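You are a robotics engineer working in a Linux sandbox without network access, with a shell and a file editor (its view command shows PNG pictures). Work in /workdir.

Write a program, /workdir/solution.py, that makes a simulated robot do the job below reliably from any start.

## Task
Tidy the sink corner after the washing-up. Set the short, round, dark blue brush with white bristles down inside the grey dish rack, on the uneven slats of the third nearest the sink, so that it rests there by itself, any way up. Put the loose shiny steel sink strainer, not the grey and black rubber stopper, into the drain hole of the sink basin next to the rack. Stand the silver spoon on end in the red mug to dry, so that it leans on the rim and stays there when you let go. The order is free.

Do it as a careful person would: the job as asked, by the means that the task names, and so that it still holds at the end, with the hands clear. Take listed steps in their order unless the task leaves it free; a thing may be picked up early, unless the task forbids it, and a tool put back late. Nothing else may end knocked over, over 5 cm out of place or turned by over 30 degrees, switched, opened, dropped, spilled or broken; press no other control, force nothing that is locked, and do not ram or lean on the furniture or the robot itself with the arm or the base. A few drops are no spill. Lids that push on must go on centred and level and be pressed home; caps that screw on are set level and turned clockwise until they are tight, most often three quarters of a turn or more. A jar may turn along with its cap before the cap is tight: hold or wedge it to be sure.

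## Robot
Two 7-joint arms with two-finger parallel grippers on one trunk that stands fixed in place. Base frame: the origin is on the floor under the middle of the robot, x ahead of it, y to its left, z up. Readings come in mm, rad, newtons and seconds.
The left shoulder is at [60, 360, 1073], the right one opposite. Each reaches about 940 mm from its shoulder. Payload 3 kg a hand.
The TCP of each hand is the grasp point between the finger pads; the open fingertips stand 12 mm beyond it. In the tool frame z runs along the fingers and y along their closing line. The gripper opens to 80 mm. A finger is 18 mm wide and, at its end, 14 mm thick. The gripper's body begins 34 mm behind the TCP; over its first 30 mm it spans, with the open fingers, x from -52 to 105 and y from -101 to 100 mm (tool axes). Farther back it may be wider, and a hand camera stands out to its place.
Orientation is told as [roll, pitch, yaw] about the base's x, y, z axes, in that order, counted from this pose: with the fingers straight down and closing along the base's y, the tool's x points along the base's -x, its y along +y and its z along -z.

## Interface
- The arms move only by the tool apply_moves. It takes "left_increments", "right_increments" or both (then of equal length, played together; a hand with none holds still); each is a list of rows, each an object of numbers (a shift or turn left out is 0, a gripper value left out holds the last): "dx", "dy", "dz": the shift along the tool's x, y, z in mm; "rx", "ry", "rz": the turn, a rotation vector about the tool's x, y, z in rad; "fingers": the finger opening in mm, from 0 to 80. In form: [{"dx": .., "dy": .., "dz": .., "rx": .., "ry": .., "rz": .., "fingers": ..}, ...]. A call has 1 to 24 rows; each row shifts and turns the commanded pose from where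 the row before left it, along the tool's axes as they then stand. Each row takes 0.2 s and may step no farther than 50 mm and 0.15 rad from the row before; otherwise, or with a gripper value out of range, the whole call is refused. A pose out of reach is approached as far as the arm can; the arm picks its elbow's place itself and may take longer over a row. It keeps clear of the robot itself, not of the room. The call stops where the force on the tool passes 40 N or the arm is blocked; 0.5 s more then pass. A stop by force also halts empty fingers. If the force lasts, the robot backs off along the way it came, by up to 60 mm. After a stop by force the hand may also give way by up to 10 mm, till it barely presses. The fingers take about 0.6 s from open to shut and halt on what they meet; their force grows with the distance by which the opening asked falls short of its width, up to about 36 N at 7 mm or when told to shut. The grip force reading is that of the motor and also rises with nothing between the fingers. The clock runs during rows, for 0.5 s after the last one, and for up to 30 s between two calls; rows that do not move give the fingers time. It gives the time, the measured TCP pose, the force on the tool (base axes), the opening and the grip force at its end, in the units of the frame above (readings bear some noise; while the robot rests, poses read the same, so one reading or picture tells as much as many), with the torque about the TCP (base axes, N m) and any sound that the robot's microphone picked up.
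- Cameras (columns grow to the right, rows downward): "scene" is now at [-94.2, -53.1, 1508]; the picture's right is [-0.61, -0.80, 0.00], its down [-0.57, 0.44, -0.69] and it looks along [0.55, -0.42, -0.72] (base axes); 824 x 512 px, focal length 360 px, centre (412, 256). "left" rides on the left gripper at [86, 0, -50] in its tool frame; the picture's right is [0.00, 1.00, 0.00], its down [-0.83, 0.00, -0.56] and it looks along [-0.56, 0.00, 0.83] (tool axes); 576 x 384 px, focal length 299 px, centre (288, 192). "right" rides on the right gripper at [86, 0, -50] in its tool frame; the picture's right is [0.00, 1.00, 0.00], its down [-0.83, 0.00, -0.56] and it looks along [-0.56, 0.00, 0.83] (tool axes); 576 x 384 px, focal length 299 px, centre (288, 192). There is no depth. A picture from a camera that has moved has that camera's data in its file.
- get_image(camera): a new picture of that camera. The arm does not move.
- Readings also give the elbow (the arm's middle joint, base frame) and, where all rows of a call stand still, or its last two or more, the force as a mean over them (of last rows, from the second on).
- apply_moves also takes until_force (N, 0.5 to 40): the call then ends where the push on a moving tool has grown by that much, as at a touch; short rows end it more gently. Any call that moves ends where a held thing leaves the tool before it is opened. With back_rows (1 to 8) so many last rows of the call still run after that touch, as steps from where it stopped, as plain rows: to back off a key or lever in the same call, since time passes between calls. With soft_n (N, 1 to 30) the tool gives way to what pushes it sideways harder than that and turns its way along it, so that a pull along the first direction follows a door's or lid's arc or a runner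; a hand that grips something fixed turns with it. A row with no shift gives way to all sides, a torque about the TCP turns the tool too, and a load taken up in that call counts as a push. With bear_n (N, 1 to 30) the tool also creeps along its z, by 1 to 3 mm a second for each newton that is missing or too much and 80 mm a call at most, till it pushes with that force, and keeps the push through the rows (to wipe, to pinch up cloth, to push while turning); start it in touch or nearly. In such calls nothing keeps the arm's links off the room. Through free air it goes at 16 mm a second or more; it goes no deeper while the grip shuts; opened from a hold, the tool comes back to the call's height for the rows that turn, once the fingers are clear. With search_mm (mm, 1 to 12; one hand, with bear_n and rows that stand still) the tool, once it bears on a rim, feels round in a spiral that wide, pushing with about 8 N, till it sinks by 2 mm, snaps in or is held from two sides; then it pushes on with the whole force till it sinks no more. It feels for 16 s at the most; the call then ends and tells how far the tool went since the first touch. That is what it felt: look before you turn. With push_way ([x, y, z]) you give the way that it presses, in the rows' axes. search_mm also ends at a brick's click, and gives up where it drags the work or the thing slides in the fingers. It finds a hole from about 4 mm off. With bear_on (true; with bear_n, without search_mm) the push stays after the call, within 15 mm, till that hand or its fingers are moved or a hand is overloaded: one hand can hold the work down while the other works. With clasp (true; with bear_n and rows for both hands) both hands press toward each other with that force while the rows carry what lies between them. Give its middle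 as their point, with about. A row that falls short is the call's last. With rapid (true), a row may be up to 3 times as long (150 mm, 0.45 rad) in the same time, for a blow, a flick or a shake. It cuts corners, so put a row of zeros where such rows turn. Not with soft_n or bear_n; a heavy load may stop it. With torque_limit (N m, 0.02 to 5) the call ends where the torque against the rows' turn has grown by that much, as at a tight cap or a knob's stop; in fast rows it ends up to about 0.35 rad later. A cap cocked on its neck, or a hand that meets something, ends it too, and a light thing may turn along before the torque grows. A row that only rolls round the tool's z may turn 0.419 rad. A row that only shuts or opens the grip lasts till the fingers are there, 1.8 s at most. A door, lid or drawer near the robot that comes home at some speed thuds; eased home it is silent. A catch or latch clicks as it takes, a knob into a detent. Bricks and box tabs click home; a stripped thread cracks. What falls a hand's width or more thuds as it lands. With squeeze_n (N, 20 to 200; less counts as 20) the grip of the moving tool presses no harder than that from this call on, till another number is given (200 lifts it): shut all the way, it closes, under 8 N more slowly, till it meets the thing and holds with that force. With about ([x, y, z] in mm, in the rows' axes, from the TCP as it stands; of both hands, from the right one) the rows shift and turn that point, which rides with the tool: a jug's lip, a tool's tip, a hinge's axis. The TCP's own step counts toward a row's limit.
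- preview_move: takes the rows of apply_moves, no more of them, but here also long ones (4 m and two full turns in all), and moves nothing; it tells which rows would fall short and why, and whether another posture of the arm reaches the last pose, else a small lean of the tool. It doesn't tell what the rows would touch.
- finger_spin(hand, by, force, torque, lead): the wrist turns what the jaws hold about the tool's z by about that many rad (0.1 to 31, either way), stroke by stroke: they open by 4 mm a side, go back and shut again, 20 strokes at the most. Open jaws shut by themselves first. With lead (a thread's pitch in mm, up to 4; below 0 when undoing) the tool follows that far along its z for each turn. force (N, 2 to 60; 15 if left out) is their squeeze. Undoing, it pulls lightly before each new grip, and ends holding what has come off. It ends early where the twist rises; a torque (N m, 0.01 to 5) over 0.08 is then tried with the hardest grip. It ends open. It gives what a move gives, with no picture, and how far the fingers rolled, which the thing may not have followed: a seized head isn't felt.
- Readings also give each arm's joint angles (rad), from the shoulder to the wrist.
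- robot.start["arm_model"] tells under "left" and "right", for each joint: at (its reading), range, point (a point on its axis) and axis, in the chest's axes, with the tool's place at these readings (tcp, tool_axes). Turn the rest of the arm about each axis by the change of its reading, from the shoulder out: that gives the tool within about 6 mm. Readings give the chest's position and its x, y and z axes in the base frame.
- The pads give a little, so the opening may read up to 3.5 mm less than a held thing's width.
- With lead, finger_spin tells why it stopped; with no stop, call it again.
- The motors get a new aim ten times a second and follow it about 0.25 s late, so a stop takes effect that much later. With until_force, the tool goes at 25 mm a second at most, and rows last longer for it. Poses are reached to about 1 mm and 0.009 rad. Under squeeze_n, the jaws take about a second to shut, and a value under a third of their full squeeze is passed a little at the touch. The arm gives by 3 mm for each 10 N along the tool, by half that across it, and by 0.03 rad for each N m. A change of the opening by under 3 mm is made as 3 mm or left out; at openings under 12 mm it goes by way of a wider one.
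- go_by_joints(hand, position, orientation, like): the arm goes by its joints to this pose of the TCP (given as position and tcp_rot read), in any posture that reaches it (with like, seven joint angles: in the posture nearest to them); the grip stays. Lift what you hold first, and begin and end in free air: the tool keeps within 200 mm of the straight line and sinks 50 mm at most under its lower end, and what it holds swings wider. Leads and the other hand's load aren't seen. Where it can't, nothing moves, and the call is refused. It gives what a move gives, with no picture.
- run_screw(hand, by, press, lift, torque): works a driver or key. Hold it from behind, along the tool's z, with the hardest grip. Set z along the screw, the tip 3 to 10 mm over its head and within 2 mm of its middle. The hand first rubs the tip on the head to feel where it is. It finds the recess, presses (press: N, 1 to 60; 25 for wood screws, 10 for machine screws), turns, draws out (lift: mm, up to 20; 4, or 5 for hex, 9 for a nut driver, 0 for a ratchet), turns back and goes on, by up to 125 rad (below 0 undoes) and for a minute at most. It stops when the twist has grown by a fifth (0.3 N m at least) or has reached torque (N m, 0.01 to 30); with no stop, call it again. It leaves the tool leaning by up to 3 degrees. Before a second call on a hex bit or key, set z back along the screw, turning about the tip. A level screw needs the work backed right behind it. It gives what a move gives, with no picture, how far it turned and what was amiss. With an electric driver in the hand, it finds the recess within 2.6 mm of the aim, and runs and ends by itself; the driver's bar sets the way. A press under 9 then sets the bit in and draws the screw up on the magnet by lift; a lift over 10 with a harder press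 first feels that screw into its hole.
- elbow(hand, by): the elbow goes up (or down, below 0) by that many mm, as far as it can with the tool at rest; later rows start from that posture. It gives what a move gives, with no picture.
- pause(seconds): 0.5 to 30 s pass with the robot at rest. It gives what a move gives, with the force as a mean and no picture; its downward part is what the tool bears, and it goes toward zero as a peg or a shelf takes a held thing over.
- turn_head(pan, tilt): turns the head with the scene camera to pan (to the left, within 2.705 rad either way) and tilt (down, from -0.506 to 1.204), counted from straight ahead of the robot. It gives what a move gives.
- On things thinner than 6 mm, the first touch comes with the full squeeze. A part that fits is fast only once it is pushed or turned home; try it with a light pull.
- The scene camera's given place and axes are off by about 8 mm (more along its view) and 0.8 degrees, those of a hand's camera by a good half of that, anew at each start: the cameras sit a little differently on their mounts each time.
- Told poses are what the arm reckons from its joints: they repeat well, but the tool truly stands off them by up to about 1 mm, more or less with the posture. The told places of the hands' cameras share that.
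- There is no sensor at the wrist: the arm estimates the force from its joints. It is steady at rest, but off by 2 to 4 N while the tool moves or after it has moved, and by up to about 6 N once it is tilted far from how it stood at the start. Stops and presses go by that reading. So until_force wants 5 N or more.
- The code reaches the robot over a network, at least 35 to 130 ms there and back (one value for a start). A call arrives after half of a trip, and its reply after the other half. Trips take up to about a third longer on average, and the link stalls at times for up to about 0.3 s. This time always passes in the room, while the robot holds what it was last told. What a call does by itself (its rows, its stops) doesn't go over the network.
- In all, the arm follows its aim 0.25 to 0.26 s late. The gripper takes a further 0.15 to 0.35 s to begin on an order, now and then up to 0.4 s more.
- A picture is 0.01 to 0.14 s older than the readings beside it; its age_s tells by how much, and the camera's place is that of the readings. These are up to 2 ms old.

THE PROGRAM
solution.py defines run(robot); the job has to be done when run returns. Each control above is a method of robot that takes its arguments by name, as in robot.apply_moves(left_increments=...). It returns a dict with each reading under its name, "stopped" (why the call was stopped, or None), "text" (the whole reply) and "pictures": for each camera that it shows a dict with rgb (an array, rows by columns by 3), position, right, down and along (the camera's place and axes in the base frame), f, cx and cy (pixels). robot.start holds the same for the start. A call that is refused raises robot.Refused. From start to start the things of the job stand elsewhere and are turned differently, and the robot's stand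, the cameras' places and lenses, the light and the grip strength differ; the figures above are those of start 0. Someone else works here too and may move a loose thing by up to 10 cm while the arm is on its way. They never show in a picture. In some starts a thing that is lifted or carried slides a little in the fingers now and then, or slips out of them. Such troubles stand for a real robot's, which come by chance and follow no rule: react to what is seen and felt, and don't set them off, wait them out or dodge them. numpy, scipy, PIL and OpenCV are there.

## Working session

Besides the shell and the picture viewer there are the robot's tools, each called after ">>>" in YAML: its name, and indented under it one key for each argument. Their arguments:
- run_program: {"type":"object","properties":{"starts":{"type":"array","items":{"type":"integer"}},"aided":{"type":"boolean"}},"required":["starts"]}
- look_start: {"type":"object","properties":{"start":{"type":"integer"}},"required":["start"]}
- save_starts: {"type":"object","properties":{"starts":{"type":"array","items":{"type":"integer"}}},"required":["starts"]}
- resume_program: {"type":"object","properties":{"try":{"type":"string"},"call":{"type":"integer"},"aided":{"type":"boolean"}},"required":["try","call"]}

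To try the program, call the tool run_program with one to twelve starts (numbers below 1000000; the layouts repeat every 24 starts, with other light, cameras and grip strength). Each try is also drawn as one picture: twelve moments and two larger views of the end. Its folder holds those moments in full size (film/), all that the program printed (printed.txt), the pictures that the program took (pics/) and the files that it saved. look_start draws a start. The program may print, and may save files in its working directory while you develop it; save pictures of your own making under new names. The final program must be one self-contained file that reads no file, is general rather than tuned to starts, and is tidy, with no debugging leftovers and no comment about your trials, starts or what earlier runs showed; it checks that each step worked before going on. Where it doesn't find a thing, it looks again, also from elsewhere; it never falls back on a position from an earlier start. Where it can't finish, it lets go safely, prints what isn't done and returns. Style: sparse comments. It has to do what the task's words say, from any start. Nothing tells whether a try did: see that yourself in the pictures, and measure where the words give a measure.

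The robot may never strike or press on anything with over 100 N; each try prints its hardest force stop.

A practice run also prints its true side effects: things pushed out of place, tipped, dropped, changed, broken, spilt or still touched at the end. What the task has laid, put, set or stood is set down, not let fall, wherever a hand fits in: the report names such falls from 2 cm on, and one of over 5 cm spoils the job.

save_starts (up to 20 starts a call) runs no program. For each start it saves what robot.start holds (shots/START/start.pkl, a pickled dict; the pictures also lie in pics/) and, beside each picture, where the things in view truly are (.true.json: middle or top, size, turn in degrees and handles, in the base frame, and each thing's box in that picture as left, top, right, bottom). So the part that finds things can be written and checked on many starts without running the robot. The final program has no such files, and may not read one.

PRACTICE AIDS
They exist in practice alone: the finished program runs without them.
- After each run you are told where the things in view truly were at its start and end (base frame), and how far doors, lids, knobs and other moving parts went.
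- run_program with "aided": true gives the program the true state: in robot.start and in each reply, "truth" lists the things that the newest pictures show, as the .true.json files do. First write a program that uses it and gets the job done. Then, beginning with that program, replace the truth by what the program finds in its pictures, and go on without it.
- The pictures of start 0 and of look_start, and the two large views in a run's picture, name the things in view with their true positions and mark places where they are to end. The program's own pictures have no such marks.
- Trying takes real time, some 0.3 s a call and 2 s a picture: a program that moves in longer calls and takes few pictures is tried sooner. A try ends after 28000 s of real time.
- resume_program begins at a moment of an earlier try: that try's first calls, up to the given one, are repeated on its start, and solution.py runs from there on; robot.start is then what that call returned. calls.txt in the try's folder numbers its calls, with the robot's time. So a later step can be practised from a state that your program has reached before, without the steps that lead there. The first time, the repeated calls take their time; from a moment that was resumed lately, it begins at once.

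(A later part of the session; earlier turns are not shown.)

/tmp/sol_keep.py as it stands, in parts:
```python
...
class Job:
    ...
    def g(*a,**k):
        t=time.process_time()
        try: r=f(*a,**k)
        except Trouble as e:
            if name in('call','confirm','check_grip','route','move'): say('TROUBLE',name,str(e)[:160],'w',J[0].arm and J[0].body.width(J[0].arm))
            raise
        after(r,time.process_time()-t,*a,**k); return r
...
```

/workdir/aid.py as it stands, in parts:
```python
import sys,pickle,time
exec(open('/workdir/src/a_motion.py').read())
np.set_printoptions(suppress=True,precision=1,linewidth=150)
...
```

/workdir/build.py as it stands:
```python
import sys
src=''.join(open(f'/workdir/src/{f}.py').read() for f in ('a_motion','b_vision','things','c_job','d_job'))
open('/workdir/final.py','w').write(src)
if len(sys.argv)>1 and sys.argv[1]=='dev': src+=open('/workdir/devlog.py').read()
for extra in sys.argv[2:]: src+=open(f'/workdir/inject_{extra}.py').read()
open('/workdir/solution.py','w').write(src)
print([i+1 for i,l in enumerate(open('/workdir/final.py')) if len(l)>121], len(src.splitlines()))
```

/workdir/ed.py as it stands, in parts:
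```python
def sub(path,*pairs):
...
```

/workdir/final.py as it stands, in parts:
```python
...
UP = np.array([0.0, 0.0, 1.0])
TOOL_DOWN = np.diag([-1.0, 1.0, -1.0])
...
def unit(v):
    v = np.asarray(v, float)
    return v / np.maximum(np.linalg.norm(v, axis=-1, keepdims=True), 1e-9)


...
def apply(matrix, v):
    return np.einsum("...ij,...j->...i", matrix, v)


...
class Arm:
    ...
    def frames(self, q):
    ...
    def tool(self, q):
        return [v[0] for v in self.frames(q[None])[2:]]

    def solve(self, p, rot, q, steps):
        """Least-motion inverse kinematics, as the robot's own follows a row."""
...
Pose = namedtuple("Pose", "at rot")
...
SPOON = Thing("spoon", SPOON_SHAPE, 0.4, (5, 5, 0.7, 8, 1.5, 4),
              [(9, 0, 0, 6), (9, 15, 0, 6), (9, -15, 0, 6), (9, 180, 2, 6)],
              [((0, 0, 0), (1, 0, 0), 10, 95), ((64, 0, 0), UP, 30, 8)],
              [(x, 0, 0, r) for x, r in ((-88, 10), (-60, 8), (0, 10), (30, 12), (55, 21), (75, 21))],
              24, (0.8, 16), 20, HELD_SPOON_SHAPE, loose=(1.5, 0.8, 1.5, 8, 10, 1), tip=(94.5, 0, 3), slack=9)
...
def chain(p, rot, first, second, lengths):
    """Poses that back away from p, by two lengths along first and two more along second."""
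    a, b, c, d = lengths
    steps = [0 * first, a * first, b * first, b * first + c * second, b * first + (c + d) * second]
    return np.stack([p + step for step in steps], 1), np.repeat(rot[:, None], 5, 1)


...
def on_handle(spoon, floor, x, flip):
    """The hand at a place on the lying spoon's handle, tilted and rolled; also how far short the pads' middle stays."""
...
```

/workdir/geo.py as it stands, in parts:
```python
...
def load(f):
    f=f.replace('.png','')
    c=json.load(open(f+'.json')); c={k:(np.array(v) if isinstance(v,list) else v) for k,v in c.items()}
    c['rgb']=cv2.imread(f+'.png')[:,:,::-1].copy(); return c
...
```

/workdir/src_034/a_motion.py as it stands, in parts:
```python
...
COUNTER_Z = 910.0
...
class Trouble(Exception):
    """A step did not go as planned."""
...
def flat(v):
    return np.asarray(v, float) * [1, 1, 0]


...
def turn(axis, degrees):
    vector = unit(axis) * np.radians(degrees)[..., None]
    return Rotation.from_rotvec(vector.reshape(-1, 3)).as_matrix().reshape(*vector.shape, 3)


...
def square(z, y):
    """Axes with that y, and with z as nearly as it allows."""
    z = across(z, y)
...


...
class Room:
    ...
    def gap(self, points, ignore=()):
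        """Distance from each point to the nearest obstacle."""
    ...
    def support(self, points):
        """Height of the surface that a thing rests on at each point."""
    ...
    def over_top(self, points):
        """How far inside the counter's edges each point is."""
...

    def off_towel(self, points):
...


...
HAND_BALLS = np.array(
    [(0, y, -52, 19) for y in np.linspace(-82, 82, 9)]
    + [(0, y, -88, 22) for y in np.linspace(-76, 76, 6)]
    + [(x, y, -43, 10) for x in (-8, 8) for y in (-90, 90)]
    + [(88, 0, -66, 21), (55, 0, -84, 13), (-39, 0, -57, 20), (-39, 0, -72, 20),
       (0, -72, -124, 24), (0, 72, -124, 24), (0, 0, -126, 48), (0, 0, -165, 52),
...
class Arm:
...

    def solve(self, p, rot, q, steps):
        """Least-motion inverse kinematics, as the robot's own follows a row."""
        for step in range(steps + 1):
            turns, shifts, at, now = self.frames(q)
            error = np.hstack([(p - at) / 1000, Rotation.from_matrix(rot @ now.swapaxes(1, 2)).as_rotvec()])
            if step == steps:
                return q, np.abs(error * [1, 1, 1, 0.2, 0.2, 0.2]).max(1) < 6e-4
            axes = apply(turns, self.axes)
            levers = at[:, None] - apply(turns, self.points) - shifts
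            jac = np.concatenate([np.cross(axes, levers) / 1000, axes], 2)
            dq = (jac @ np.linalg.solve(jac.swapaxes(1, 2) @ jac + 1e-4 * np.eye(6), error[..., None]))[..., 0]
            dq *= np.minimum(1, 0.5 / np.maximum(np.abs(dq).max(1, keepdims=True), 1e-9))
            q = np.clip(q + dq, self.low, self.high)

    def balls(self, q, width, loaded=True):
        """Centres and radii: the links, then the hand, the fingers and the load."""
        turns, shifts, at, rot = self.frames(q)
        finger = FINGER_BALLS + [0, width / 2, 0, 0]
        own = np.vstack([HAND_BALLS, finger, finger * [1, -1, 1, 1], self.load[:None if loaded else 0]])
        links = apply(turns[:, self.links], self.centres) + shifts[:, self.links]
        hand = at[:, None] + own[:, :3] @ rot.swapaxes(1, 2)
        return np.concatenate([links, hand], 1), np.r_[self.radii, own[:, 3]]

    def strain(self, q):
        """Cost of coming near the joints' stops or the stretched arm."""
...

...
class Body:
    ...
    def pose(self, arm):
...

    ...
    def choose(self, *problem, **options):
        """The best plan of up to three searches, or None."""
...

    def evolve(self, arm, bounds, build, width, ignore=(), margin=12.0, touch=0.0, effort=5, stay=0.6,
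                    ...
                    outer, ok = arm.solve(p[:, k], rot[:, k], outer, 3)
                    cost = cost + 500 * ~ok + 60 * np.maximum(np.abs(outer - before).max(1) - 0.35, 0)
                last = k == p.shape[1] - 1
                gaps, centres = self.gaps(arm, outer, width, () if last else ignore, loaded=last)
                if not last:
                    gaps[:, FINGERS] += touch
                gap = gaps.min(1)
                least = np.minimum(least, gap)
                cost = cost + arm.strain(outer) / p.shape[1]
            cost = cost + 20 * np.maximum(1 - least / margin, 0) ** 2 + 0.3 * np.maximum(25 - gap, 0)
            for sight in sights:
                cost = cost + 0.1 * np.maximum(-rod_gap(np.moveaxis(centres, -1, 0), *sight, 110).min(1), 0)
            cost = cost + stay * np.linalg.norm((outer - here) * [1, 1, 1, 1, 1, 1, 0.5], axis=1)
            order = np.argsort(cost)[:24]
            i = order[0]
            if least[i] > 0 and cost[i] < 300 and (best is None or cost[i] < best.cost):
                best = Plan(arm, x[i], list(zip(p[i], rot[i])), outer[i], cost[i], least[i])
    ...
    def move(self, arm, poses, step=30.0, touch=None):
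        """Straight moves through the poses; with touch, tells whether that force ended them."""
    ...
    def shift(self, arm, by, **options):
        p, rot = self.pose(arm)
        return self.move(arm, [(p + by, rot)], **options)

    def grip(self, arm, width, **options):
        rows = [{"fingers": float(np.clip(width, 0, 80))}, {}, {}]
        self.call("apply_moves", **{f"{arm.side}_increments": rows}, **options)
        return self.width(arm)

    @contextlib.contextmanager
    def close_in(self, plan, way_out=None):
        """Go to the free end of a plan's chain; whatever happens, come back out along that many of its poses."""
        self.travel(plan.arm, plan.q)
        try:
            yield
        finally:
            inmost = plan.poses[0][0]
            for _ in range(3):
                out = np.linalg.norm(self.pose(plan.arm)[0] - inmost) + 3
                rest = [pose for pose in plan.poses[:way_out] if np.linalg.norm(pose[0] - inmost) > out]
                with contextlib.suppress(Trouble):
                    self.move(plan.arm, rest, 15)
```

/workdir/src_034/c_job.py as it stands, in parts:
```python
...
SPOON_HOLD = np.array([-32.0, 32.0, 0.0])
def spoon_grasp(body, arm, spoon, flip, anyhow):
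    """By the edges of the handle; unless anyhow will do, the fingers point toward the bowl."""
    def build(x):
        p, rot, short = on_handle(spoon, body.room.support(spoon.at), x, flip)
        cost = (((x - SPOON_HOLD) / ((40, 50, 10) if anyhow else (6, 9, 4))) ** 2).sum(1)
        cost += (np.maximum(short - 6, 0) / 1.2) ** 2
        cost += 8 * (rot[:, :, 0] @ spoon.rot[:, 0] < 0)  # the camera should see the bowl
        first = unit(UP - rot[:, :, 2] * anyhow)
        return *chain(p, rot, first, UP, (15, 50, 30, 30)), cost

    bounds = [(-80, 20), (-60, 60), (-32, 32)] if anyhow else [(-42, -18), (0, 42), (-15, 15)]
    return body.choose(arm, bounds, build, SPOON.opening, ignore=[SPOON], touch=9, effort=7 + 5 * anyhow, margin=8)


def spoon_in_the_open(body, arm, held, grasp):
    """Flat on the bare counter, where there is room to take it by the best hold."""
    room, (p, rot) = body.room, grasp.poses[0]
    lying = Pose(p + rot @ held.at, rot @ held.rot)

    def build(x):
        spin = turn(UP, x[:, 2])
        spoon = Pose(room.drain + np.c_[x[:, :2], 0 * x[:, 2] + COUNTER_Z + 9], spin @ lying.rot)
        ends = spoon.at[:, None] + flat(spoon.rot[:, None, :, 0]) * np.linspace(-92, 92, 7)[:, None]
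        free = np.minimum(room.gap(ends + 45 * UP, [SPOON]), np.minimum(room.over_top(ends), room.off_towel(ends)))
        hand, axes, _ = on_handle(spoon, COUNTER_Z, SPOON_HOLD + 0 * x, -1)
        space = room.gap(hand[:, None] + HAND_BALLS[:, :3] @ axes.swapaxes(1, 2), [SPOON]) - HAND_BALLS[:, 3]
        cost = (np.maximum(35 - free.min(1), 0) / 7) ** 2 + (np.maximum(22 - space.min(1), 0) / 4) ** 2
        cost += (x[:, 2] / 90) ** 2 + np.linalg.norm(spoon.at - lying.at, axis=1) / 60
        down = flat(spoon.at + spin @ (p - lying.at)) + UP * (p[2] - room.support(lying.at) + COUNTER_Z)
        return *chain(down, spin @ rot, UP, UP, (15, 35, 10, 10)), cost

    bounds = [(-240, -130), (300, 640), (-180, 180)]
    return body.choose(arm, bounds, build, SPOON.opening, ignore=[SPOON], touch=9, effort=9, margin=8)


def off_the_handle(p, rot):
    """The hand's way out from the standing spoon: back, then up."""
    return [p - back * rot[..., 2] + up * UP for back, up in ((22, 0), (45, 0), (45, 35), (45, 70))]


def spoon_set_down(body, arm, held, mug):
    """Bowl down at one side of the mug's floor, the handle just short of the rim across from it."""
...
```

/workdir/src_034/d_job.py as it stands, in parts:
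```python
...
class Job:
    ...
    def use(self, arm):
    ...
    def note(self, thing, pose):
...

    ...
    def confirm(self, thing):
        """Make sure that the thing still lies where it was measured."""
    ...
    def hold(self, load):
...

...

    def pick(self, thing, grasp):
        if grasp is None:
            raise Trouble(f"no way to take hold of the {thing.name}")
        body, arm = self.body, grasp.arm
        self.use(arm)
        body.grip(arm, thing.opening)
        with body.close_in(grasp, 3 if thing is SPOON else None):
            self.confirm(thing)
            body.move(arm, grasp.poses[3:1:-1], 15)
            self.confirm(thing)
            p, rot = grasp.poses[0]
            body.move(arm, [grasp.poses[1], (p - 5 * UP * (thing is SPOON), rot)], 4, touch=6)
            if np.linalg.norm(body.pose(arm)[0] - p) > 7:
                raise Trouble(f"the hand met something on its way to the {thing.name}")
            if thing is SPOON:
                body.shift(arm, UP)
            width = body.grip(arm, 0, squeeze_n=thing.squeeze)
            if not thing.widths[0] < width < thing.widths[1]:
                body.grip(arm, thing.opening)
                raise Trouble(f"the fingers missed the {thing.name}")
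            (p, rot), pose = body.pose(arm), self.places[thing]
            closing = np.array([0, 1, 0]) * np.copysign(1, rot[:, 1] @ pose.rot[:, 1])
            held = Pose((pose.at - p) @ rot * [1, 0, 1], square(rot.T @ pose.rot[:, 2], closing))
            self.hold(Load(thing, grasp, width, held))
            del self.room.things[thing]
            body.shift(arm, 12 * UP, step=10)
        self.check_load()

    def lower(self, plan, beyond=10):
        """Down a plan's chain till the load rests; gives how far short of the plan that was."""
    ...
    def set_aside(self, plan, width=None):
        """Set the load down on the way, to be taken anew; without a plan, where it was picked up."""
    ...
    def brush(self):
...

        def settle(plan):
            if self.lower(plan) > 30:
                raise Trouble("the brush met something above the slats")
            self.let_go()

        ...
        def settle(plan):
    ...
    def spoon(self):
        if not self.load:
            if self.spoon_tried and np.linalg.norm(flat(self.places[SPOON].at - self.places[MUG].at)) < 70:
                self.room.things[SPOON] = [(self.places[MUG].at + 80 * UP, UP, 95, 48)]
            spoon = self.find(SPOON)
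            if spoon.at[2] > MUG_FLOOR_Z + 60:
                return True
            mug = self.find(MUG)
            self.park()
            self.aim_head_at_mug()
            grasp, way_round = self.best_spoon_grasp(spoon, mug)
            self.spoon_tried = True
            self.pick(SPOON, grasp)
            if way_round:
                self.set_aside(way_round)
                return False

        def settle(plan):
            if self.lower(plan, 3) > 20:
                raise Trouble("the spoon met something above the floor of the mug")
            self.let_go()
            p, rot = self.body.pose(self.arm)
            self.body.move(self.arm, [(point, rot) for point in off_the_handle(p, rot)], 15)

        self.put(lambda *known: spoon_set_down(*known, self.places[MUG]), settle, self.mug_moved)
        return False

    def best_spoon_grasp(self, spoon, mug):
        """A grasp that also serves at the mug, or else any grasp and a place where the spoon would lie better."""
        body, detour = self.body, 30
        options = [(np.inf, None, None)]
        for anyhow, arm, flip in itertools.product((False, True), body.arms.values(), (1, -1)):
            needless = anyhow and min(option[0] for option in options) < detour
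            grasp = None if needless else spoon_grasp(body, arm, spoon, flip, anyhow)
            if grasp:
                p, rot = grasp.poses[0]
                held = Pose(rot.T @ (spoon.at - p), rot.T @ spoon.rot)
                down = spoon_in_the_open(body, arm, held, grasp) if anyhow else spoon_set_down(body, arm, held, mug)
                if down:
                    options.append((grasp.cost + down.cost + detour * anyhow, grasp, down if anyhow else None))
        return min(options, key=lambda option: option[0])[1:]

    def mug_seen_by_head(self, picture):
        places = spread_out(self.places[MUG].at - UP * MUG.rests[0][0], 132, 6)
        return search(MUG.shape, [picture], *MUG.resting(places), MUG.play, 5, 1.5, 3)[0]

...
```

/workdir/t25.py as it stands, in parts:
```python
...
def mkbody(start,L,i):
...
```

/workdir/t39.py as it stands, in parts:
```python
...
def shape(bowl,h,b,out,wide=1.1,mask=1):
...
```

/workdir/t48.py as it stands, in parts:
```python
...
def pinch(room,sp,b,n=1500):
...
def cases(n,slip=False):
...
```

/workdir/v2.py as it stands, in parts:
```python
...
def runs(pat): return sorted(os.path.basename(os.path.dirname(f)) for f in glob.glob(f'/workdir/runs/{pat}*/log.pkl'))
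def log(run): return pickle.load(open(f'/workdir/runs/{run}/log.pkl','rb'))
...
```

```bash
cd /workdir && ls runs/034_start123 runs/035_start123 && sed -n 250,272p runs/034_start123/calls.txt | cut -c1-400; cat v2.py | head -70
```

```text
runs/034_start123:
calls.txt
dev.txt
film
film.png
log.pkl
pics
printed.txt
solution.py

runs/035_start123:
calls.txt
film
film.png
pics
printed.txt
probe.pkl
solution.py
250 403.8 s go_by_joints
251 403.9 s get_image
252 405.5 s go_by_joints
253 405.6 s get_image
254 408.2 s go_by_joints
255 409.2 s go_by_joints
256 410.3 s turn_head
257 410.3 s get_image
258 419.2 s apply_moves
259 421.3 s go_by_joints
260 422.8 s go_by_joints
261 423.6 s go_by_joints
262 423.7 s get_image
263 425.6 s apply_moves
264 425.6 s get_image
265 429.8 s apply_moves
266 430.5 s apply_moves
267 432.6 s apply_moves
268 434.6 s apply_moves
269 436.8 s go_by_joints
270 439.1 s go_by_joints
271 440.1 s go_by_joints
272 440.1 s get_image
import sys,pickle,time,glob,os
for f in ('a_motion','b_vision','things','c_job','d_job'): exec(open(f'/workdir/src/{f}.py').read())
np.set_printoptions(suppress=True,precision=1,linewidth=170)
def runs(pat): return sorted(os.path.basename(os.path.dirname(f)) for f in glob.glob(f'/workdir/runs/{pat}*/log.pkl'))
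def log(run): return pickle.load(open(f'/workdir/runs/{run}/log.pkl','rb'))
def toolpose(e):
    s=e['state']; c=e['cam']; return np.array(s[c+'_position']),Rotation.from_euler('xyz',s[c+'_tcp_rot']).as_matrix()@TOOL_DOWN
def pic(L,i):
    e=L['log'][i]; c=e['cam']; m=e['mount'] if c=='scene' else [x['mount'] for x in L['log'] if x['cam']==c][-1]
    return Picture({k:(np.array(v) if isinstance(v,list) else v) for k,v in e['pic'].items()},m,finger_corners(*toolpose(e),e['state'][c+'_gripper_width']) if c!='scene' else ())
def tagged(L,w): return [i for i,e in enumerate(L['log']) if w in e['tag']]
def draw(P,shape=None,pose=None,scale=1.,g=.7,txt=''):
    rgb=np.asarray(P.data['rgb']); im=cv2.resize((255*np.clip(rgb[:,:,::-1]/np.percentile(rgb,99.5),0,1)**g).astype(np.uint8),None,fx=scale,fy=scale,interpolation=cv2.INTER_CUBIC if scale>1 else cv2.INTER_AREA)
    if shape:
        for _,f,look in shape.seen(P.eye,pose[0][None],pose[1][None],True):
            for p in P.project(pose[0]+look.points@f[0].T)*scale:
                if np.abs(p).max()<5000: cv2.circle(im,(int(p[0]),int(p[1])),1,(0,255,0),-1)
    cv2.putText(im,txt,(3,12),0,.45,(0,255,255),1); return im
def overlay(P,shape,pose,half=70,size=288,g=.6,txt=''):
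    pose=Pose(*pose[:2]); uv=P.project(pose.at); z=(pose.at-P.eye)@P.axes[:,2]; s=size/(2*half*P.f/max(z,60))
    M=np.array([[-s,0,size/2+s*(uv[0]-.5)],[0,-s,size/2+s*(uv[1]-.5)]])
    rgb=np.asarray(P.data['rgb']); im=cv2.warpAffine((255*np.clip(rgb[:,:,::-1]/np.percentile(rgb,99),0,1)**g).astype(np.uint8),M,(size,size),flags=cv2.INTER_CUBIC)
    for _,f,look in shape.seen(P.eye,pose.at[None],pose.rot[None],True) if shape else ():
        for p in (P.project(pose.at+look.points@f[0].T)-.5)@M[:,:2].T+M[:,2]:
            if 0<=p[0]<size-1 and 0<=p[1]<size-1: im[int(round(p[1])),int(round(p[0]))]=(0,255,0)
    cv2.putText(im,txt,(3,12),0,.4,(0,255,255),1)
    return im
def sheet(ims,cols=6):
    ims=list(ims); h,w=ims[0].shape[:2]; ims=[cv2.resize(i,(w,h)) for i in ims]
    while len(ims)%cols: ims.append(ims[0]*0)
    cv2.imwrite('/tmp/a.png',np.vstack([np.hstack(ims[i:i+cols]) for i in range(0,len(ims),cols)]))
```

```bash
cd /workdir && cat > t57.py <<'E'
exec(open('t25.py').read().split("if __name__")[0])
np.set_printoptions(precision=3)
L=log('034_start123')
b,pl=mkbody(123,L,67)
sp=pl[SPOON]; print('D',b.room.drain,'spoon',sp.at,sp.rot[:,0])
for flip in (1,-1):
    p,rot,short=on_handle(sp,910,np.array([[20,-25.9,8.8]]),flip)
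    first=unit(UP-rot[:,:,2]); P,R=chain(p,rot,first,UP,(15,50,30,30))
    print(flip,P[0],Rotation.from_matrix(rot[0]@TOOL_DOWN).as_euler('xyz'),short)
for i in (67,68):
    s=L['log'][i]['state']; print(s['t'],s['right_position'],s['right_tcp_rot'],s['right_joint angles'],s['right_wrist_force'],s['right_elbow'])
d=pickle.load(open('runs/035_start123/probe.pkl','rb'))
print(type(d), d.keys() if hasattr(d,'keys') else len(d))
print(open('runs/035_start123/printed.txt').read()[:2500])
E
python t57.py
```

```text
D [ 509.538 -598.607    0.   ] spoon [381.574  -5.161 919.287] [-0.613 -0.79  -0.013]
1 [[ 369.637  -23.029  928.918]
 [ 366.731  -25.04   943.496]
 [ 359.949  -29.731  977.511]
 [ 359.949  -29.731 1007.511]
 [ 359.949  -29.731 1037.511]] [ 0.17   0.446 -2.157] [-0.324]
-1 [[ 369.637  -23.029  928.918]
 [ 366.731  -25.04   943.496]
 [ 359.949  -29.731  977.511]
 [ 359.949  -29.731 1007.511]
 [ 359.949  -29.731 1037.511]] [-0.17  -0.446  0.985] [-0.324]
423.6 [360.0, -30.1, 1037.9] [-0.169, -0.447, 0.979] [0.667, -0.436, 0.187, 2.777, -0.11, 0.333, 0.009] [0.2, -1.1, -2.2] [3.0, -385.0, 1394.0]
425.6 [360.1, -29.5, 977.0] [-0.17, -0.447, 0.989] [0.545, -0.278, 0.286, 2.826, -0.213, 0.12, 0.094] [-1.2, -0.2, -1.3] [39.0, -346.2, 1399.0]
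<class 'dict'> dict_keys(['state', 'scene', 'right'])
t: 429.8
left_position: [279.9, 600.1, 1220.9]
left_tcp_rot: [0.0, 0.0, 0.0]
left_wrist_force: [-2.1, 0.9, 0.5]
left_torque: [-0.11, -0.55, 0.0]
left_gripper_width: 80.0
left_gripper_force: 0.1
left_joint angles: [0.494, -1.187, -0.688, 2.279, -0.665, 1.876, -0.035]
left_elbow: [-152.1, 533.9, 1251.1]
right_position: [392.2, -27.8, 925.4]
right_tcp_rot: [-0.005, -0.536, 0.862]
right_wrist_force: [9.6, -17.5, 30.2]
right_torque: [0.33, -0.21, 0.35]
right_gripper_width: 19.1
right_gripper_force: 0.0
right_joint angles: [0.278, 0.012, 0.316, 2.737, -0.796, -0.178, 0.553]
right_elbow: [132.0, -312.8, 1388.1]
right joints allow a turn about the tool's z of: [2.967, -4.363]
chest position: [-0.4, 0.1, 1072.9]
chest axes: [[1.0, 0.0002, 0.0007], [-0.0002, 1.0, -0.0001], [-0.0007, 0.0001, 1.0]]
head pan, tilt: [-0.661, 0.942]
stopped in row 14 (right hand): the force on the tool changed by as much as was asked; the commanded pose now lies on the row's line, as far along as the tool got
```

```bash
cd /workdir && cat > t58.py <<'E'
exec(open('t25.py').read().split("if __name__")[0])
np.set_printoptions(precision=3)
L=log('034_start123')
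b,pl=mkbody(123,L,67)
def sig(arm,q):
    q=np.atleast_2d(q)
    turns,shifts,at,now=arm.frames(q)
    axes=apply(turns,arm.axes); levers=at[:,None]-apply(turns,arm.points)-shifts
    jac=np.concatenate([np.cross(axes,levers)/1000,axes*.3],2)
    return np.linalg.svd(jac,compute_uv=False)[:,-1]
arm=b.arms['right']
print(arm.points,arm.axes)
for q in ([0.667, -0.436, 0.187, 2.777, -0.11, 0.333, 0.009],[0.545, -0.278, 0.286, 2.826, -0.213, 0.12, 0.094],[0.278, 0.012, 0.316, 2.737, -0.796, -0.178, 0.553],arm.zero): print(sig(arm,q), arm.tool(np.array(q))[0])
# least-motion prediction
sp=pl[SPOON]
p,rot,short=on_handle(sp,910,np.array([[20,-25.9,8.8]]),-1)
P,R=chain(p,rot,unit(UP-rot[:,:,2]),UP,(15,50,30,30))
q=np.array([[0.667, -0.436, 0.187, 2.777, -0.11, 0.333, 0.009]])
for k in (4,3,2,1,0):
    q,ok=arm.solve(P[:,k],R[:,k],q,10); print(q,ok,sig(arm,q))
rows=[]
for r in runs('0[23]'):
    L=log(r)
    for e in L['log']:
        if e['cam']!='scene' and ('confirm' in e['tag'] or 'check_load' in e['tag']):
            q=np.array(e['state'][e['cam']+'_joint angles']); rows.append((sig(arm,q)[0],r,e['tag'],q))
rows.sort(key=lambda r:r[0])
print(len(rows),np.percentile([r[0] for r in rows],[1,5,10,25,50,75]))
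for r in rows[:25]: print(round(r[0],3),*r[1:])
E
python t58.py
```

```text
[[  60.028 -359.912 1073.   ]
 [  60.028 -359.912 1073.   ]
 [-119.758 -289.176 1323.   ]
 [ -62.064 -320.188 1373.3  ]
 [ 283.702 -491.257 1446.9  ]
 [ 283.702 -491.257 1446.9  ]
 [ 362.994 -529.273 1339.9  ]] [[ 0.     0.     1.   ]
 [ 0.366  0.931  0.   ]
 [-0.569  0.224  0.791]
 [ 0.433  0.9    0.057]
 [ 0.901 -0.432 -0.023]
 [ 0.433  0.902  0.001]
 [ 0.     0.    -1.   ]]
[0.095] [ 359.642  -29.519 1037.998]
[0.052] [360.233 -29.475 976.99 ]
[0.005] [392.797 -28.424 924.563]
[0.16] [ 363.094 -529.273 1239.9  ]
[[ 0.668 -0.434  0.184  2.777 -0.11   0.332  0.004]] [ True] [0.095]
[[ 0.626 -0.363  0.22   2.807 -0.148  0.23   0.041]] [ True] [0.075]
[[ 0.542 -0.281  0.289  2.826 -0.219  0.125  0.105]] [ True] [0.053]
[[ 0.253 -0.16   0.526  2.8   -0.435  0.012  0.28 ]] [ True] [0.025]
[[-0.07  -0.112  0.801  2.768 -0.661 -0.025  0.466]] [ True] [0.015]
638 [0.032 0.046 0.06  0.087 0.104 0.128]
0.02 033_start107 strainer pick confirm [ 1.447 -0.789 -1.78   2.609  1.527 -0.042 -2.733]
0.021 032_start101 strainer pick confirm [ 0.143  1.023 -0.304  0.644  0.206  1.309 -0.115]
0.023 032_start101 strainer pick confirm [ 0.096  1.07  -0.3    0.66   0.206  1.239 -0.166]
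0.023 032_start101 strainer pick check_load [ 0.145  1.011 -0.293  0.667  0.187  1.295 -0.113]
0.028 029_start100 strainer pick confirm [ 0.543  1.405 -1.29   0.675  0.592  1.023  0.318]
0.03 029_start101 strainer pick confirm [ 0.155  1.042 -0.291  0.724 -0.058  1.208  0.143]
0.031 034_start123 spoon pick confirm [ 0.686 -0.229 -0.026  2.69  -1.737  0.072  1.108]
0.035 034_start125 strainer pick confirm [ 0.243  1.049 -0.382  0.764 -0.18   1.204  0.363]
0.035 033_start107 strainer pick check_load [ 1.105  0.188 -1.445  2.621 -2.506  0.333 -3.382]
0.036 033_start101 strainer pick confirm [ 0.321  1.105 -0.756  0.763  0.483  1.222 -0.101]
0.036 027_start53 strainer pick confirm [ 0.175  1.018 -0.265  0.775 -0.187  1.196  0.274]
0.036 030_start116 spoon pick confirm [ 1.11   0.92   0.264  0.768 -0.194  2.274 -0.318]
0.036 033_start110 strainer pick confirm [ 0.958  1.168 -1.154  1.902 -1.833 -0.38  -0.014]
0.037 029_start110 strainer pick confirm [ 0.408  1.3   -1.107  0.747  0.564  0.953  0.112]
0.037 033_start107 strainer pick confirm [ 1.108  0.201 -1.443  2.621 -2.508  0.335 -3.377]
0.037 034_start110 strainer pick confirm [ 0.429  1.421 -1.384  0.726  0.958  1.016 -0.016]
0.038 034_start123 spoon pick confirm [ 1.012 -0.246 -0.34   2.709 -1.634  0.136  1.056]
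0.039 034_start125 strainer pick check_load [ 0.253  0.949 -0.382  0.803 -0.187  1.258  0.332]
0.039 033_start119 strainer pick check_load [ 0.66   1.045 -0.925  0.815  0.401  1.466  0.229]
0.039 031_start114 spoon pick confirm [ 0.501 -0.162 -0.035  2.686 -0.822  0.122 -0.726]
0.04 034_start125 strainer pick confirm [ 0.257  0.942 -0.387  0.817 -0.182  1.244  0.325]
0.04 033_start119 strainer pick confirm [ 0.63   1.117 -0.901  0.819  0.424  1.384  0.236]
0.042 033_start119 strainer pick confirm [ 0.675  1.04  -0.942  0.841  0.414  1.452  0.222]
0.042 033_start101 strainer pick confirm [ 0.428  1.042 -0.798  0.831  0.468  1.25  -0.045]
0.043 034_start124 strainer pick confirm [ 0.616  1.419 -1.351  0.791  0.682  0.993  0.267]
```

```bash
cd /workdir && cat > /tmp/e1.py <<'E'
from ed import sub
sub('src/a_motion.py',
(('    def solve(self, p, rot, q, steps):','    def balls(self'),'''    def jacobian(self, q):
        """Also gives the tool's position and axes."""
        turns, shifts, at, rot = self.frames(q)
        axes = apply(turns, self.axes)
        levers = at[:, None] - apply(turns, self.points) - shifts
        return np.concatenate([np.cross(axes, levers) / 1000, axes], 2), at, rot

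    def solve(self, p, rot, q, steps):
        """Least-motion inverse kinematics, as the robot's own follows a row."""
        for step in range(steps + 1):
            jac, at, now = self.jacobian(q)
            error = np.hstack([(p - at) / 1000, Rotation.from_matrix(rot @ now.swapaxes(1, 2)).as_rotvec()])
            if step == steps:
                return q, np.abs(error * [1, 1, 1, 0.2, 0.2, 0.2]).max(1) < 6e-4
            dq = (jac @ np.linalg.solve(jac.swapaxes(1, 2) @ jac + 1e-4 * np.eye(6), error[..., None]))[..., 0]
            dq *= np.minimum(1, 0.5 / np.maximum(np.abs(dq).max(1, keepdims=True), 1e-9))
            q = np.clip(q + dq, self.low, self.high)

    def awkwardness(self, q):
        """Cost of coming near a singular posture, where the tool strays from a straight line."""
        ease = np.linalg.svd(self.jacobian(q)[0] * [1, 1, 1, 0.3, 0.3, 0.3], compute_uv=False)[:, -1]
        return (np.maximum(0.07 - ease / np.clip(q[:, 3] / 1.5, 0.4, 1), 0) / 0.015) ** 2

'''),
('cost = cost + arm.strain(outer) / p.shape[1]','cost = cost + arm.strain(outer) / p.shape[1] + arm.awkwardness(outer)'))
sub('src/c_job.py',
('[(-80, 20), (-60, 60), (-32, 32)] if anyhow','[(-80, 20), (-60, 60), (-12, 12)] if anyhow'),
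(('def spoon_in_the_open(','def off_the_handle'),'''def crowding(room, spoon):
    """How near the lying spoon comes to other things or to the edge, and how cramped the best hold on it is."""
    line = spoon.at[:, None] + flat(spoon.rot[:, None, :, 0]) * np.linspace(-92, 92, 7)[:, None]
    free = np.minimum(room.gap(line + 45 * UP, [SPOON]), np.minimum(room.over_top(line), room.off_towel(line)))
    hand, axes, _ = on_handle(spoon, COUNTER_Z, SPOON_HOLD + 0 * spoon.at, -1)
    space = room.gap(hand[:, None] + HAND_BALLS[:, :3] @ axes.swapaxes(1, 2), [SPOON]) - HAND_BALLS[:, 3]
    return (np.maximum(35 - free.min(1), 0) / 7) ** 2, (np.maximum(22 - space.min(1), 0) / 4) ** 2


def spoon_in_the_open(body, arm, held, grasp):
    """Flat on the bare counter, where there is room to take it by the best hold."""
    room, (p, rot) = body.room, grasp.poses[0]
    lying = Pose(p + rot @ held.at, rot @ held.rot)

    def build(x):
        spin = turn(UP, x[:, 2])
        spoon = Pose(room.drain + np.c_[x[:, :2], 0 * x[:, 2] + COUNTER_Z + 9], spin @ lying.rot)
        cost = sum(crowding(room, spoon)) + (x[:, 2] / 90) ** 2 + np.linalg.norm(spoon.at - lying.at, axis=1) / 60
        down = flat(spoon.at + spin @ (p - lying.at)) + UP * (p[2] - room.support(lying.at) + COUNTER_Z)
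        return *chain(down, spin @ rot, UP, UP, (15, 35, 10, 10)), cost

    bounds = [(-240, -130), (300, 640), (-180, 180)]
    return body.choose(arm, bounds, build, SPOON.opening, ignore=[SPOON], touch=9, effort=9, margin=8)


def spoon_rake(body, arm, spoon):
    """The fingertips on the counter behind the spoon's neck, and the curved stroke that draws it into the open."""
    room, ahead = body.room, unit(flat(spoon.rot[:, 0]))

    def build(x):
        length, curl, lean, flip = x.T
        way = np.cross(UP, ahead) * np.sign(length)[:, None]
        rot = square(-UP - way * np.tan(np.radians(lean))[:, None], ahead * np.sign(flip)[:, None])
        low = room.support(spoon.at) + 1 + np.abs(rot[:, 2]) @ [9, 0, 12]
        p = flat(spoon.at + 5 * ahead - 18 * way) + UP * low[:, None]
        pivot = spoon.at + ahead * 110 / curl[:, None]
        points, rots, cost = *chain(p, rot, UP, UP, (15, 50, 30, 30)), (length / 90) ** 2 + (lean / 25) ** 2
        for share in (1 / 3, 2 / 3, 1):
            spin = turn(UP, -np.degrees(share * length * curl / 110))
            near, cramped = crowding(room, Pose(pivot + apply(spin, spoon.at - pivot), spin @ spoon.rot))
            cost = cost + share * near + (share == 1) * cramped
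            points = np.concatenate([(pivot + apply(spin, p - pivot))[:, None], points], 1)
            rots = np.concatenate([(spin @ rot)[:, None], rots], 1)
        return points, rots, cost

    bounds = [(-130, 130), (-1, 1), (-15, 45), (-1, 1)]
    plan = body.choose(arm, bounds, build, SPOON.opening, ignore=[SPOON], touch=9, effort=9, margin=8)
    return plan and (plan._replace(poses=plan.poses[3:]), plan.poses[2::-1])


'''))
sub('src/d_job.py',
(('    def pick(self, thing, grasp):','            width = body.grip(arm, 0'),'''    @contextlib.contextmanager
    def reach_for(self, thing, plan):
        """Bring the open fingers to the thing, seeing on the way that it is still there."""
        if plan is None:
            raise Trouble(f"no way to take hold of the {thing.name}")
        body, arm = self.body, plan.arm
        self.use(arm)
        body.grip(arm, thing.opening)
        with body.close_in(plan, 3 if thing is SPOON else None):
            self.confirm(thing)
            body.move(arm, plan.poses[3:1:-1], 15)
            self.confirm(thing)
            p, rot = plan.poses[0]
            body.move(arm, [plan.poses[1], (p - 5 * UP * (thing is SPOON), rot)], 4, touch=6)
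            if np.linalg.norm(body.pose(arm)[0] - p) > 7:
                raise Trouble(f"the hand met something on its way to the {thing.name}")
            if thing is SPOON:
                body.shift(arm, UP)
            yield arm

    def pick(self, thing, grasp):
        body = self.body
        with self.reach_for(thing, grasp) as arm:
'''),
(('            grasp, way_round = self.best_spoon_grasp','        def settle(plan):\n            if self.lower(plan, 3)'),'''            self.spoon_tried = True
            self.best_start(spoon, mug)()
            if not self.load:
                return False

'''),
(('    def best_spoon_grasp','    def mug_seen_by_head'),'''    def best_start(self, spoon, mug):
        """What to do with the spoon: take it by a hold that serves at the mug, or first get it into the open."""
        body, detour = self.body, 30
        options = [(np.inf, functools.partial(self.pick, SPOON, None))]
        for anyhow, arm, flip in itertools.product((False, True), body.arms.values(), (1, -1)):
            if anyhow and min(cost for cost, _ in options) < detour:
                break
            rake = anyhow and flip > 0 and spoon_rake(body, arm, spoon)
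            if rake:
                options.append((rake[0].cost + detour, functools.partial(self.rake, *rake)))
            grasp = spoon_grasp(body, arm, spoon, flip, anyhow)
            if grasp:
                p, rot = grasp.poses[0]
                held = Pose(rot.T @ (spoon.at - p), rot.T @ spoon.rot)
                down = spoon_in_the_open(body, arm, held, grasp) if anyhow else spoon_set_down(body, arm, held, mug)
                act = (self.lay_anew, grasp, down) if anyhow else (self.pick, SPOON, grasp)
                if down:
                    options.append((grasp.cost + down.cost + detour * anyhow, functools.partial(*act)))
        return min(options, key=lambda option: option[0])[1]

    def lay_anew(self, grasp, place):
        self.pick(SPOON, grasp)
        self.set_aside(place)

    def rake(self, plan, stroke):
        with self.reach_for(SPOON, plan) as arm:
            (start, rot), spoon = self.body.pose(arm), self.places[SPOON]
            self.body.move(arm, [(flat(p) + UP * start[2], axes) for p, axes in stroke], 5, touch=12)
            end, axes = self.body.pose(arm)
            self.note(SPOON, Pose(end + axes @ rot.T @ (spoon.at - start), axes @ rot.T @ spoon.rot))
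            self.body.shift(arm, 6 * unit(start - end) + 60 * UP, step=15)

'''))
E
python /tmp/e1.py 2>&1 || PYTHONPATH=/workdir python /tmp/e1.py; python build.py
cat > t49.py <<'E'
exec(open('t48.py').read().split("if __name__=='__main__':\n  for slip")[0])
L=log('029_start103')
def mk(k,room):
    st=pickle.load(open(f'/workdir/shots/{k}/start.pkl','rb')); j=Job(types.SimpleNamespace(start=st)); j.room=j.body.room=room
    j.body.state.update({k_:v for k_,v in L['log'][90]['state'].items()}); return j
slip=int(sys.argv[1]); n=0; tot=0
for k,room,s,mug in cases(12,slip):
    tot+=1
    if pinch(room,s,[(-42,-18),(8,42),(-10,10)])>0.01: continue
    n+=1
    if slip and n%2: continue
    j=mk(k,room); j.note(SPOON,s); t=time.time()
    f=j.best_start(s,mug); del room.things[SPOON]
    print(k,(s.at-room.drain)[:2].round(),round(np.degrees(np.arctan2(*s.rot[1::-1,0]))),'mug',(mug.at-room.drain)[:2].round(),f.func.__name__,[(g.arm.side[0],g.x.round(1).tolist(),round(g.gap),round(g.cost)) for g in f.args if isinstance(g,Plan)],f'{time.time()-t:.0f}s',flush=True)
print(n,tot)
E
export OMP_NUM_THREADS=1 OPENBLAS_NUM_THREADS=1; (timeout 500 python t49.py 0 > /tmp/o0.txt 2>&1 &) ; timeout 500 python t49.py 1 > /tmp/o1.txt 2>&1; cat /tmp/o0.txt /tmp/o1.txt | cut -c1-170
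```

```text
[] 1733
1 [-166.  514.] 16 mug [-161.  340.] pick [('r', [-18.8, 3.8, -1.8], 7, 16)] 6s
1 [-169.  506.] 16 mug [-161.  340.] pick [('l', [-42.0, 42.0, 0.0], 7, 6)] 6s
4 [-162.  479.] 123 mug [-253.  323.] pick [('l', [-18.0, 3.5, -10.0], 6, 24)] 6s
4 [-149.  460.] 125 mug [-253.  323.] lay_anew [('l', [7.1, -8.6, -3.2], 8, 3), ('l', [-194.2, 509.5, -32.3], 12, 2)] 15s
4 [-133.  456.] 122 mug [-253.  323.] lay_anew [('l', [20.0, -26.7, -8.0], 8, 5), ('l', [-187.4, 505.2, -30.3], 13, 3)] 12s
4 [-140.  583.] 124 mug [-253.  323.] rake [('l', [78.8, 0.3, 15.5, 1.0], 8, 2)] 9s
4 [-166.  596.] 109 mug [-253.  323.] pick [('l', [-19.0, 11.4, -10.5], 5, 20)] 5s
4 [-125.  552.] 118 mug [-253.  323.] rake [('r', [60.3, 1.0, 28.7, 0.9], 8, 3)] 11s
4 [-139.  580.] 117 mug [-253.  323.] rake [('l', [84.5, -0.0, 5.1, 0.7], 8, 2)] 9s
6 [-142.  536.] -107 mug [-187.  383.] rake [('l', [-62.1, 0.1, 2.1, -0.5], 8, 2)] 11s
8 [-175.  391.] 13 mug [-195.  284.] rake [('r', [78.3, 0.5, 36.2, -0.2], 8, 10)] 9s
8 [-196.  419.] 18 mug [-195.  284.] pick [('l', [-42.0, 42.0, -4.1], 4, 19)] 5s
8 [-195.  402.] 25 mug [-195.  284.] lay_anew [('r', [0.9, -15.7, -0.6], 8, 3), ('r', [-200.3, 436.5, -74.7], 8, 2)] 11s
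10 [-183.  448.] 156 mug [-173.  307.] pick [('r', [-18.1, 4.5, 8.2], 6, 21)] 5s
15 [-223.  561.] 152 mug [-231.  436.] lay_anew [('r', [2.2, -7.6, 1.4], 8, 2), ('r', [-208.4, 584.4, 136.5], 12, 4)] 13s
15 [-227.  558.] 152 mug [-231.  436.] lay_anew [('r', [4.7, -5.6, 1.0], 8, 2), ('r', [-204.1, 575.5, 136.4], 12, 4)] 13s
16 [-125.  527.] 68 mug [-198.  309.] pick [('l', [-34.4, 42.0, -9.4], 3, 27)] 7s
16 [-117.  466.] 75 mug [-198.  309.] rake [('r', [71.5, 1.0, 41.3, -1.0], 8, 5)] 12s
16 [-121.  529.] 71 mug [-198.  309.] rake [('r', [37.9, 0.2, 24.0, 0.3], 8, 3)] 14s
17 [-126.  590.] -117 mug [-211.  314.] lay_anew [('l', [20.0, -50.8, 12.0], 5, 17), ('l', [-205.2, 555.2, 10.0], 5, 4)] 13s
17 [-118.  501.] -111 mug [-211.  314.] rake [('r', [-58.0, 1.0, 24.4, -0.3], 8, 3)] 12s
17 [-155.  456.] -101 mug [-211.  314.] rake [('l', [-26.7, 1.0, -1.3, -0.4], 11, 7)] 12s
17 [-132.  488.] -115 mug [-211.  314.] rake [('l', [-52.6, 1.0, 12.1, -0.9], 8, 3)] 11s
17 [-135.  436.] -110 mug [-211.  314.] rake [('l', [-46.7, 1.0, 5.3, -0.5], 5, 23)] 12s
17 [-127.  452.] -108 mug [-211.  314.] rake [('l', [-50.4, 1.0, 15.9, -0.9], 7, 3)] 12s
17 [-122.  571.] -104 mug [-211.  314.] rake [('r', [-92.6, 1.0, 21.5, -0.2], 8, 8)] 12s
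18 [-126.  500.] 68 mug [-213.  281.] pick [('l', [-34.0, 42.0, -9.4], 3, 26)] 7s
19 [-236.  461.] 78 mug [-176.  345.] pick [('l', [-23.9, 6.7, -2.4], 7, 11)] 5s
19 [-131.  567.] 73 mug [-176.  345.] rake [('r', [21.0, 1.0, 16.6, 0.8], 9, 6)] 23s
19 [-123.  539.] 80 mug [-176.  345.] rake [('r', [40.5, 0.4, 22.5, 0.4], 8, 2)] 19s
19 [-231.  456.] 74 mug [-176.  345.] pick [('l', [-23.5, 2.5, -4.2], 7, 15)] 7s
19 [-235.  459.] 70 mug [-176.  345.] pick [('l', [-20.9, 2.9, -3.1], 7, 16)] 7s
20 [-124.  530.] 90 mug [-222.  282.] rake [('r', [48.7, 0.5, 21.8, 0.8], 8, 2)] 20s
20 [-112.  532.] 86 mug [-222.  282.] rake [('r', [49.0, 0.7, 43.5, -0.6], 8, 5)] 18s
20 [-147.  501.] 92 mug [-222.  282.] rake [('l', [43.0, 1.0, 0.9, 1.0], 8, 1)] 18s
20 [-139.  558.] 76 mug [-222.  282.] pick [('l', [-27.6, 42.0, -11.4], 3, 24)] 9s
21 [-157.  530.] 140 mug [-189.  320.] pick [('l', [-18.0, 5.1, -5.1], 6, 18)] 8s
21 [-166.  559.] 128 mug [-189.  320.] pick [('l', [-19.5, 8.6, -7.2], 6, 16)] 6s
21 [-155.  526.] 140 mug [-189.  320.] pick [('l', [-18.0, 2.0, -5.9], 6, 20)] 8s
21 [-156.  535.] 135 mug [-189.  320.] pick [('l', [-18.0, 1.9, -8.5], 6, 23)] 8s
21 [-150.  526.] 137 mug [-189.  320.] pick [('l', [-18.0, 0.0, -11.0], 5, 30)] 18s
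22 [-210.  416.] 137 mug [-220.  347.] lay_anew [('l', [14.7, -13.9, 3.2], 8, 3), ('l', [-216.8, 541.1, -26.8], 12, 3)] 18s
22 [-159.  418.] 145 mug [-220.  347.] rake [('r', [-1.1, -0.2, 25.9, -0.3], 4, 144)] 22s
0 [-156.  484.] 116 mug [-170.  363.] lay_anew [('l', [4.3, -15.4, -2.6], 8, 3), ('l', [-221.6, 562.7, -21.5], 12, 3)] 15s
0 [-162.  506.] 148 mug [-170.  363.] lay_anew [('l', [-7.0, -2.2, 0.6], 8, 2), ('l', [-226.3, 560.7, -51.7], 11, 3)] 14s
0 [-257.  407.] 116 mug [-170.  363.] lay_anew [('l', [5.3, -11.2, -2.9], 8, 3), ('l', [-240.0, 554.1, -18.0], 12, 4)] 14s
1 [-164.  444.] 10 mug [-161.  340.] pick [('l', [-38.9, 42.0, -0.6], 6, 5)] 5s
1 [-184.  437.] 43 mug [-161.  340.] lay_anew [('r', [-11.3, -30.1, -7.0], 8, 3), ('r', [-193.2, 486.4, -88.3], 8, 3)] 12s
2 [-157.  493.] 130 mug [-215.  288.] pick [('l', [-18.0, 0.1, -9.9], 6, 27)] 6s
3 [-167.  459.] 91 mug [-262.  337.] lay_anew [('l', [-11.3, -2.7, -5.0], 8, 2), ('l', [-174.1, 525.9, -12.6], 11, 2)] 14s
3 [-138.  502.] -116 mug [-262.  337.] rake [('r', [-49.4, 1.0, 4.6, -0.2], 8, 1)] 9s
3 [-225.  450.] 142 mug [-262.  337.] lay_anew [('l', [20.0, -20.3, -0.7], 8, 4), ('l', [-220.9, 545.1, -43.0], 12, 3)] 12s
4 [-203.  402.] 9 mug [-253.  323.] lay_anew [('r', [-1.8, -7.2, 0.1], 8, 2), ('r', [-207.0, 424.1, -80.5], 11, 2)] 10s
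4 [-166.  512.] -107 mug [-253.  323.] pick [('l', [-20.0, 12.7, 10.1], 5, 19)] 5s
4 [-190.  413.] -10 mug [-253.  323.] rake [('l', [61.3, 1.0, 1.9, 0.1], 8, 2)] 9s
4 [-149.  532.] 125 mug [-253.  323.] rake [('l', [50.0, 1.0, 3.0, 0.5], 8, 1)] 12s
6 [-193.  473.] 156 mug [-187.  383.] lay_anew [('r', [9.6, -17.5, -0.5], 8, 3), ('r', [-219.0, 514.6, 88.6], 8, 3)] 13s
7 [-193.  456.] 132 mug [-210.  403.] lay_anew [('r', [20.0, -19.0, 12.0], 7, 7), ('r', [-216.2, 549.7, 109.1], 13, 5)] 12s
7 [-184.  507.] 43 mug [-210.  403.] pick [('r', [-22.9, 0.6, -1.8], 7, 16)] 5s
7 [-187.  498.] 128 mug [-210.  403.] lay_anew [('r', [5.5, -0.6, 3.4], 8, 3), ('r', [-228.3, 604.5, -18.6], 11, 4)] 12s
8 [-115.  430.] -115 mug [-195.  284.] rake [('l', [-61.3, 1.0, 26.1, -0.9], 0, 22)] 12s
8 [-182.  421.] 134 mug [-195.  284.] lay_anew [('l', [1.2, -12.0, 1.4], 8, 3), ('l', [-210.9, 495.8, -21.9], 12, 3)] 12s
9 [-156.  392.] 125 mug [-224.  361.] rake [('l', [-8.7, -1.0, 31.5, 0.5], 2, 120)] 15s
10 [-224.  386.] 72 mug [-173.  307.] lay_anew [('r', [20.0, -32.2, -11.1], 8, 6), ('r', [-239.9, 498.3, 6.2], 8, 3)] 11s
10 [-111.  367.] 93 mug [-173.  307.] lay_anew [('r', [-80.0, 51.8, 0.0], 4, 58), ('r', [-130.0, 300.0, -4.0], 8, 46)] 15s
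10 [-166.  384.] -154 mug [-173.  307.] pick [('r', [-30.0, 18.7, 8.7], 3, 19)] 4s
11 [-165.  419.] 140 mug [-229.  283.] pick [('r', [-23.2, 4.8, 1.2], 6, 13)] 5s
12 [-133.  508.] -84 mug [-220.  329.] rake [('l', [-28.5, 1.0, 14.3, -0.9], 8, 1)] 12s
12 [-277.  385.] 96 mug [-220.  329.] lay_anew [('l', [12.8, -13.0, -2.7], 8, 3), ('l', [-240.0, 530.2, -15.1], 12, 4)] 15s
12 [-118.  544.] -87 mug [-220.  329.] rake [('l', [-47.5, 0.6, 27.1, -0.4], 8, 3)] 19s
13 [-153.  569.] 110 mug [-224.  350.] rake [('r', [58.4, -0.1, -1.0, 0.7], 11, 1)] 19s
15 [-128.  415.] 71 mug [-231.  436.] pick [('l', [-33.4, 42.0, -10.4], 2, 32)] 28s
15 [-166.  503.] 144 mug [-231.  436.] pick [('r', [-28.4, 19.3, -9.3], 2, 26)] 8s
16 [-166.  365.] -21 mug [-198.  309.] lay_anew [('r', [-56.4, 49.1, -0.0], 3, 21), ('r', [-159.4, 398.4, -42.9], 3, 9)] 23s
16 [-138.  490.] -86 mug [-198.  309.] rake [('l', [-26.4, 1.0, 9.4, -0.0], 8, 1)] 18s
16 [-140.  425.] 134 mug [-198.  309.] lay_anew [('l', [8.5, -8.3, -1.6], 8, 3), ('l', [-174.7, 510.4, -87.8], 12, 4)] 18s
17 [-123.  501.] 68 mug [-211.  314.] rake [('r', [51.7, 0.6, 24.2, 0.5], 8, 3)] 23s
17 [-215.  408.] 178 mug [-211.  314.] pick [('r', [-42.0, 29.0, -0.0], 4, 11)] 6s
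17 [-140.  619.] 78 mug [-211.  314.] pick [('l', [-27.0, 42.0, -11.8], 3, 25)] 10s
18 [-177.  345.] 137 mug [-213.  281.] lay_anew [('l', [20.0, -32.2, 5.9], 6, 7), ('l', [-214.5, 476.4, -24.3], 6, 5)] 19s
19 [-209.  438.] 43 mug [-176.  345.] lay_anew [('r', [9.3, -22.8, -0.7], 8, 3), ('r', [-194.2, 537.7, 2.0], 12, 3)] 18s
```

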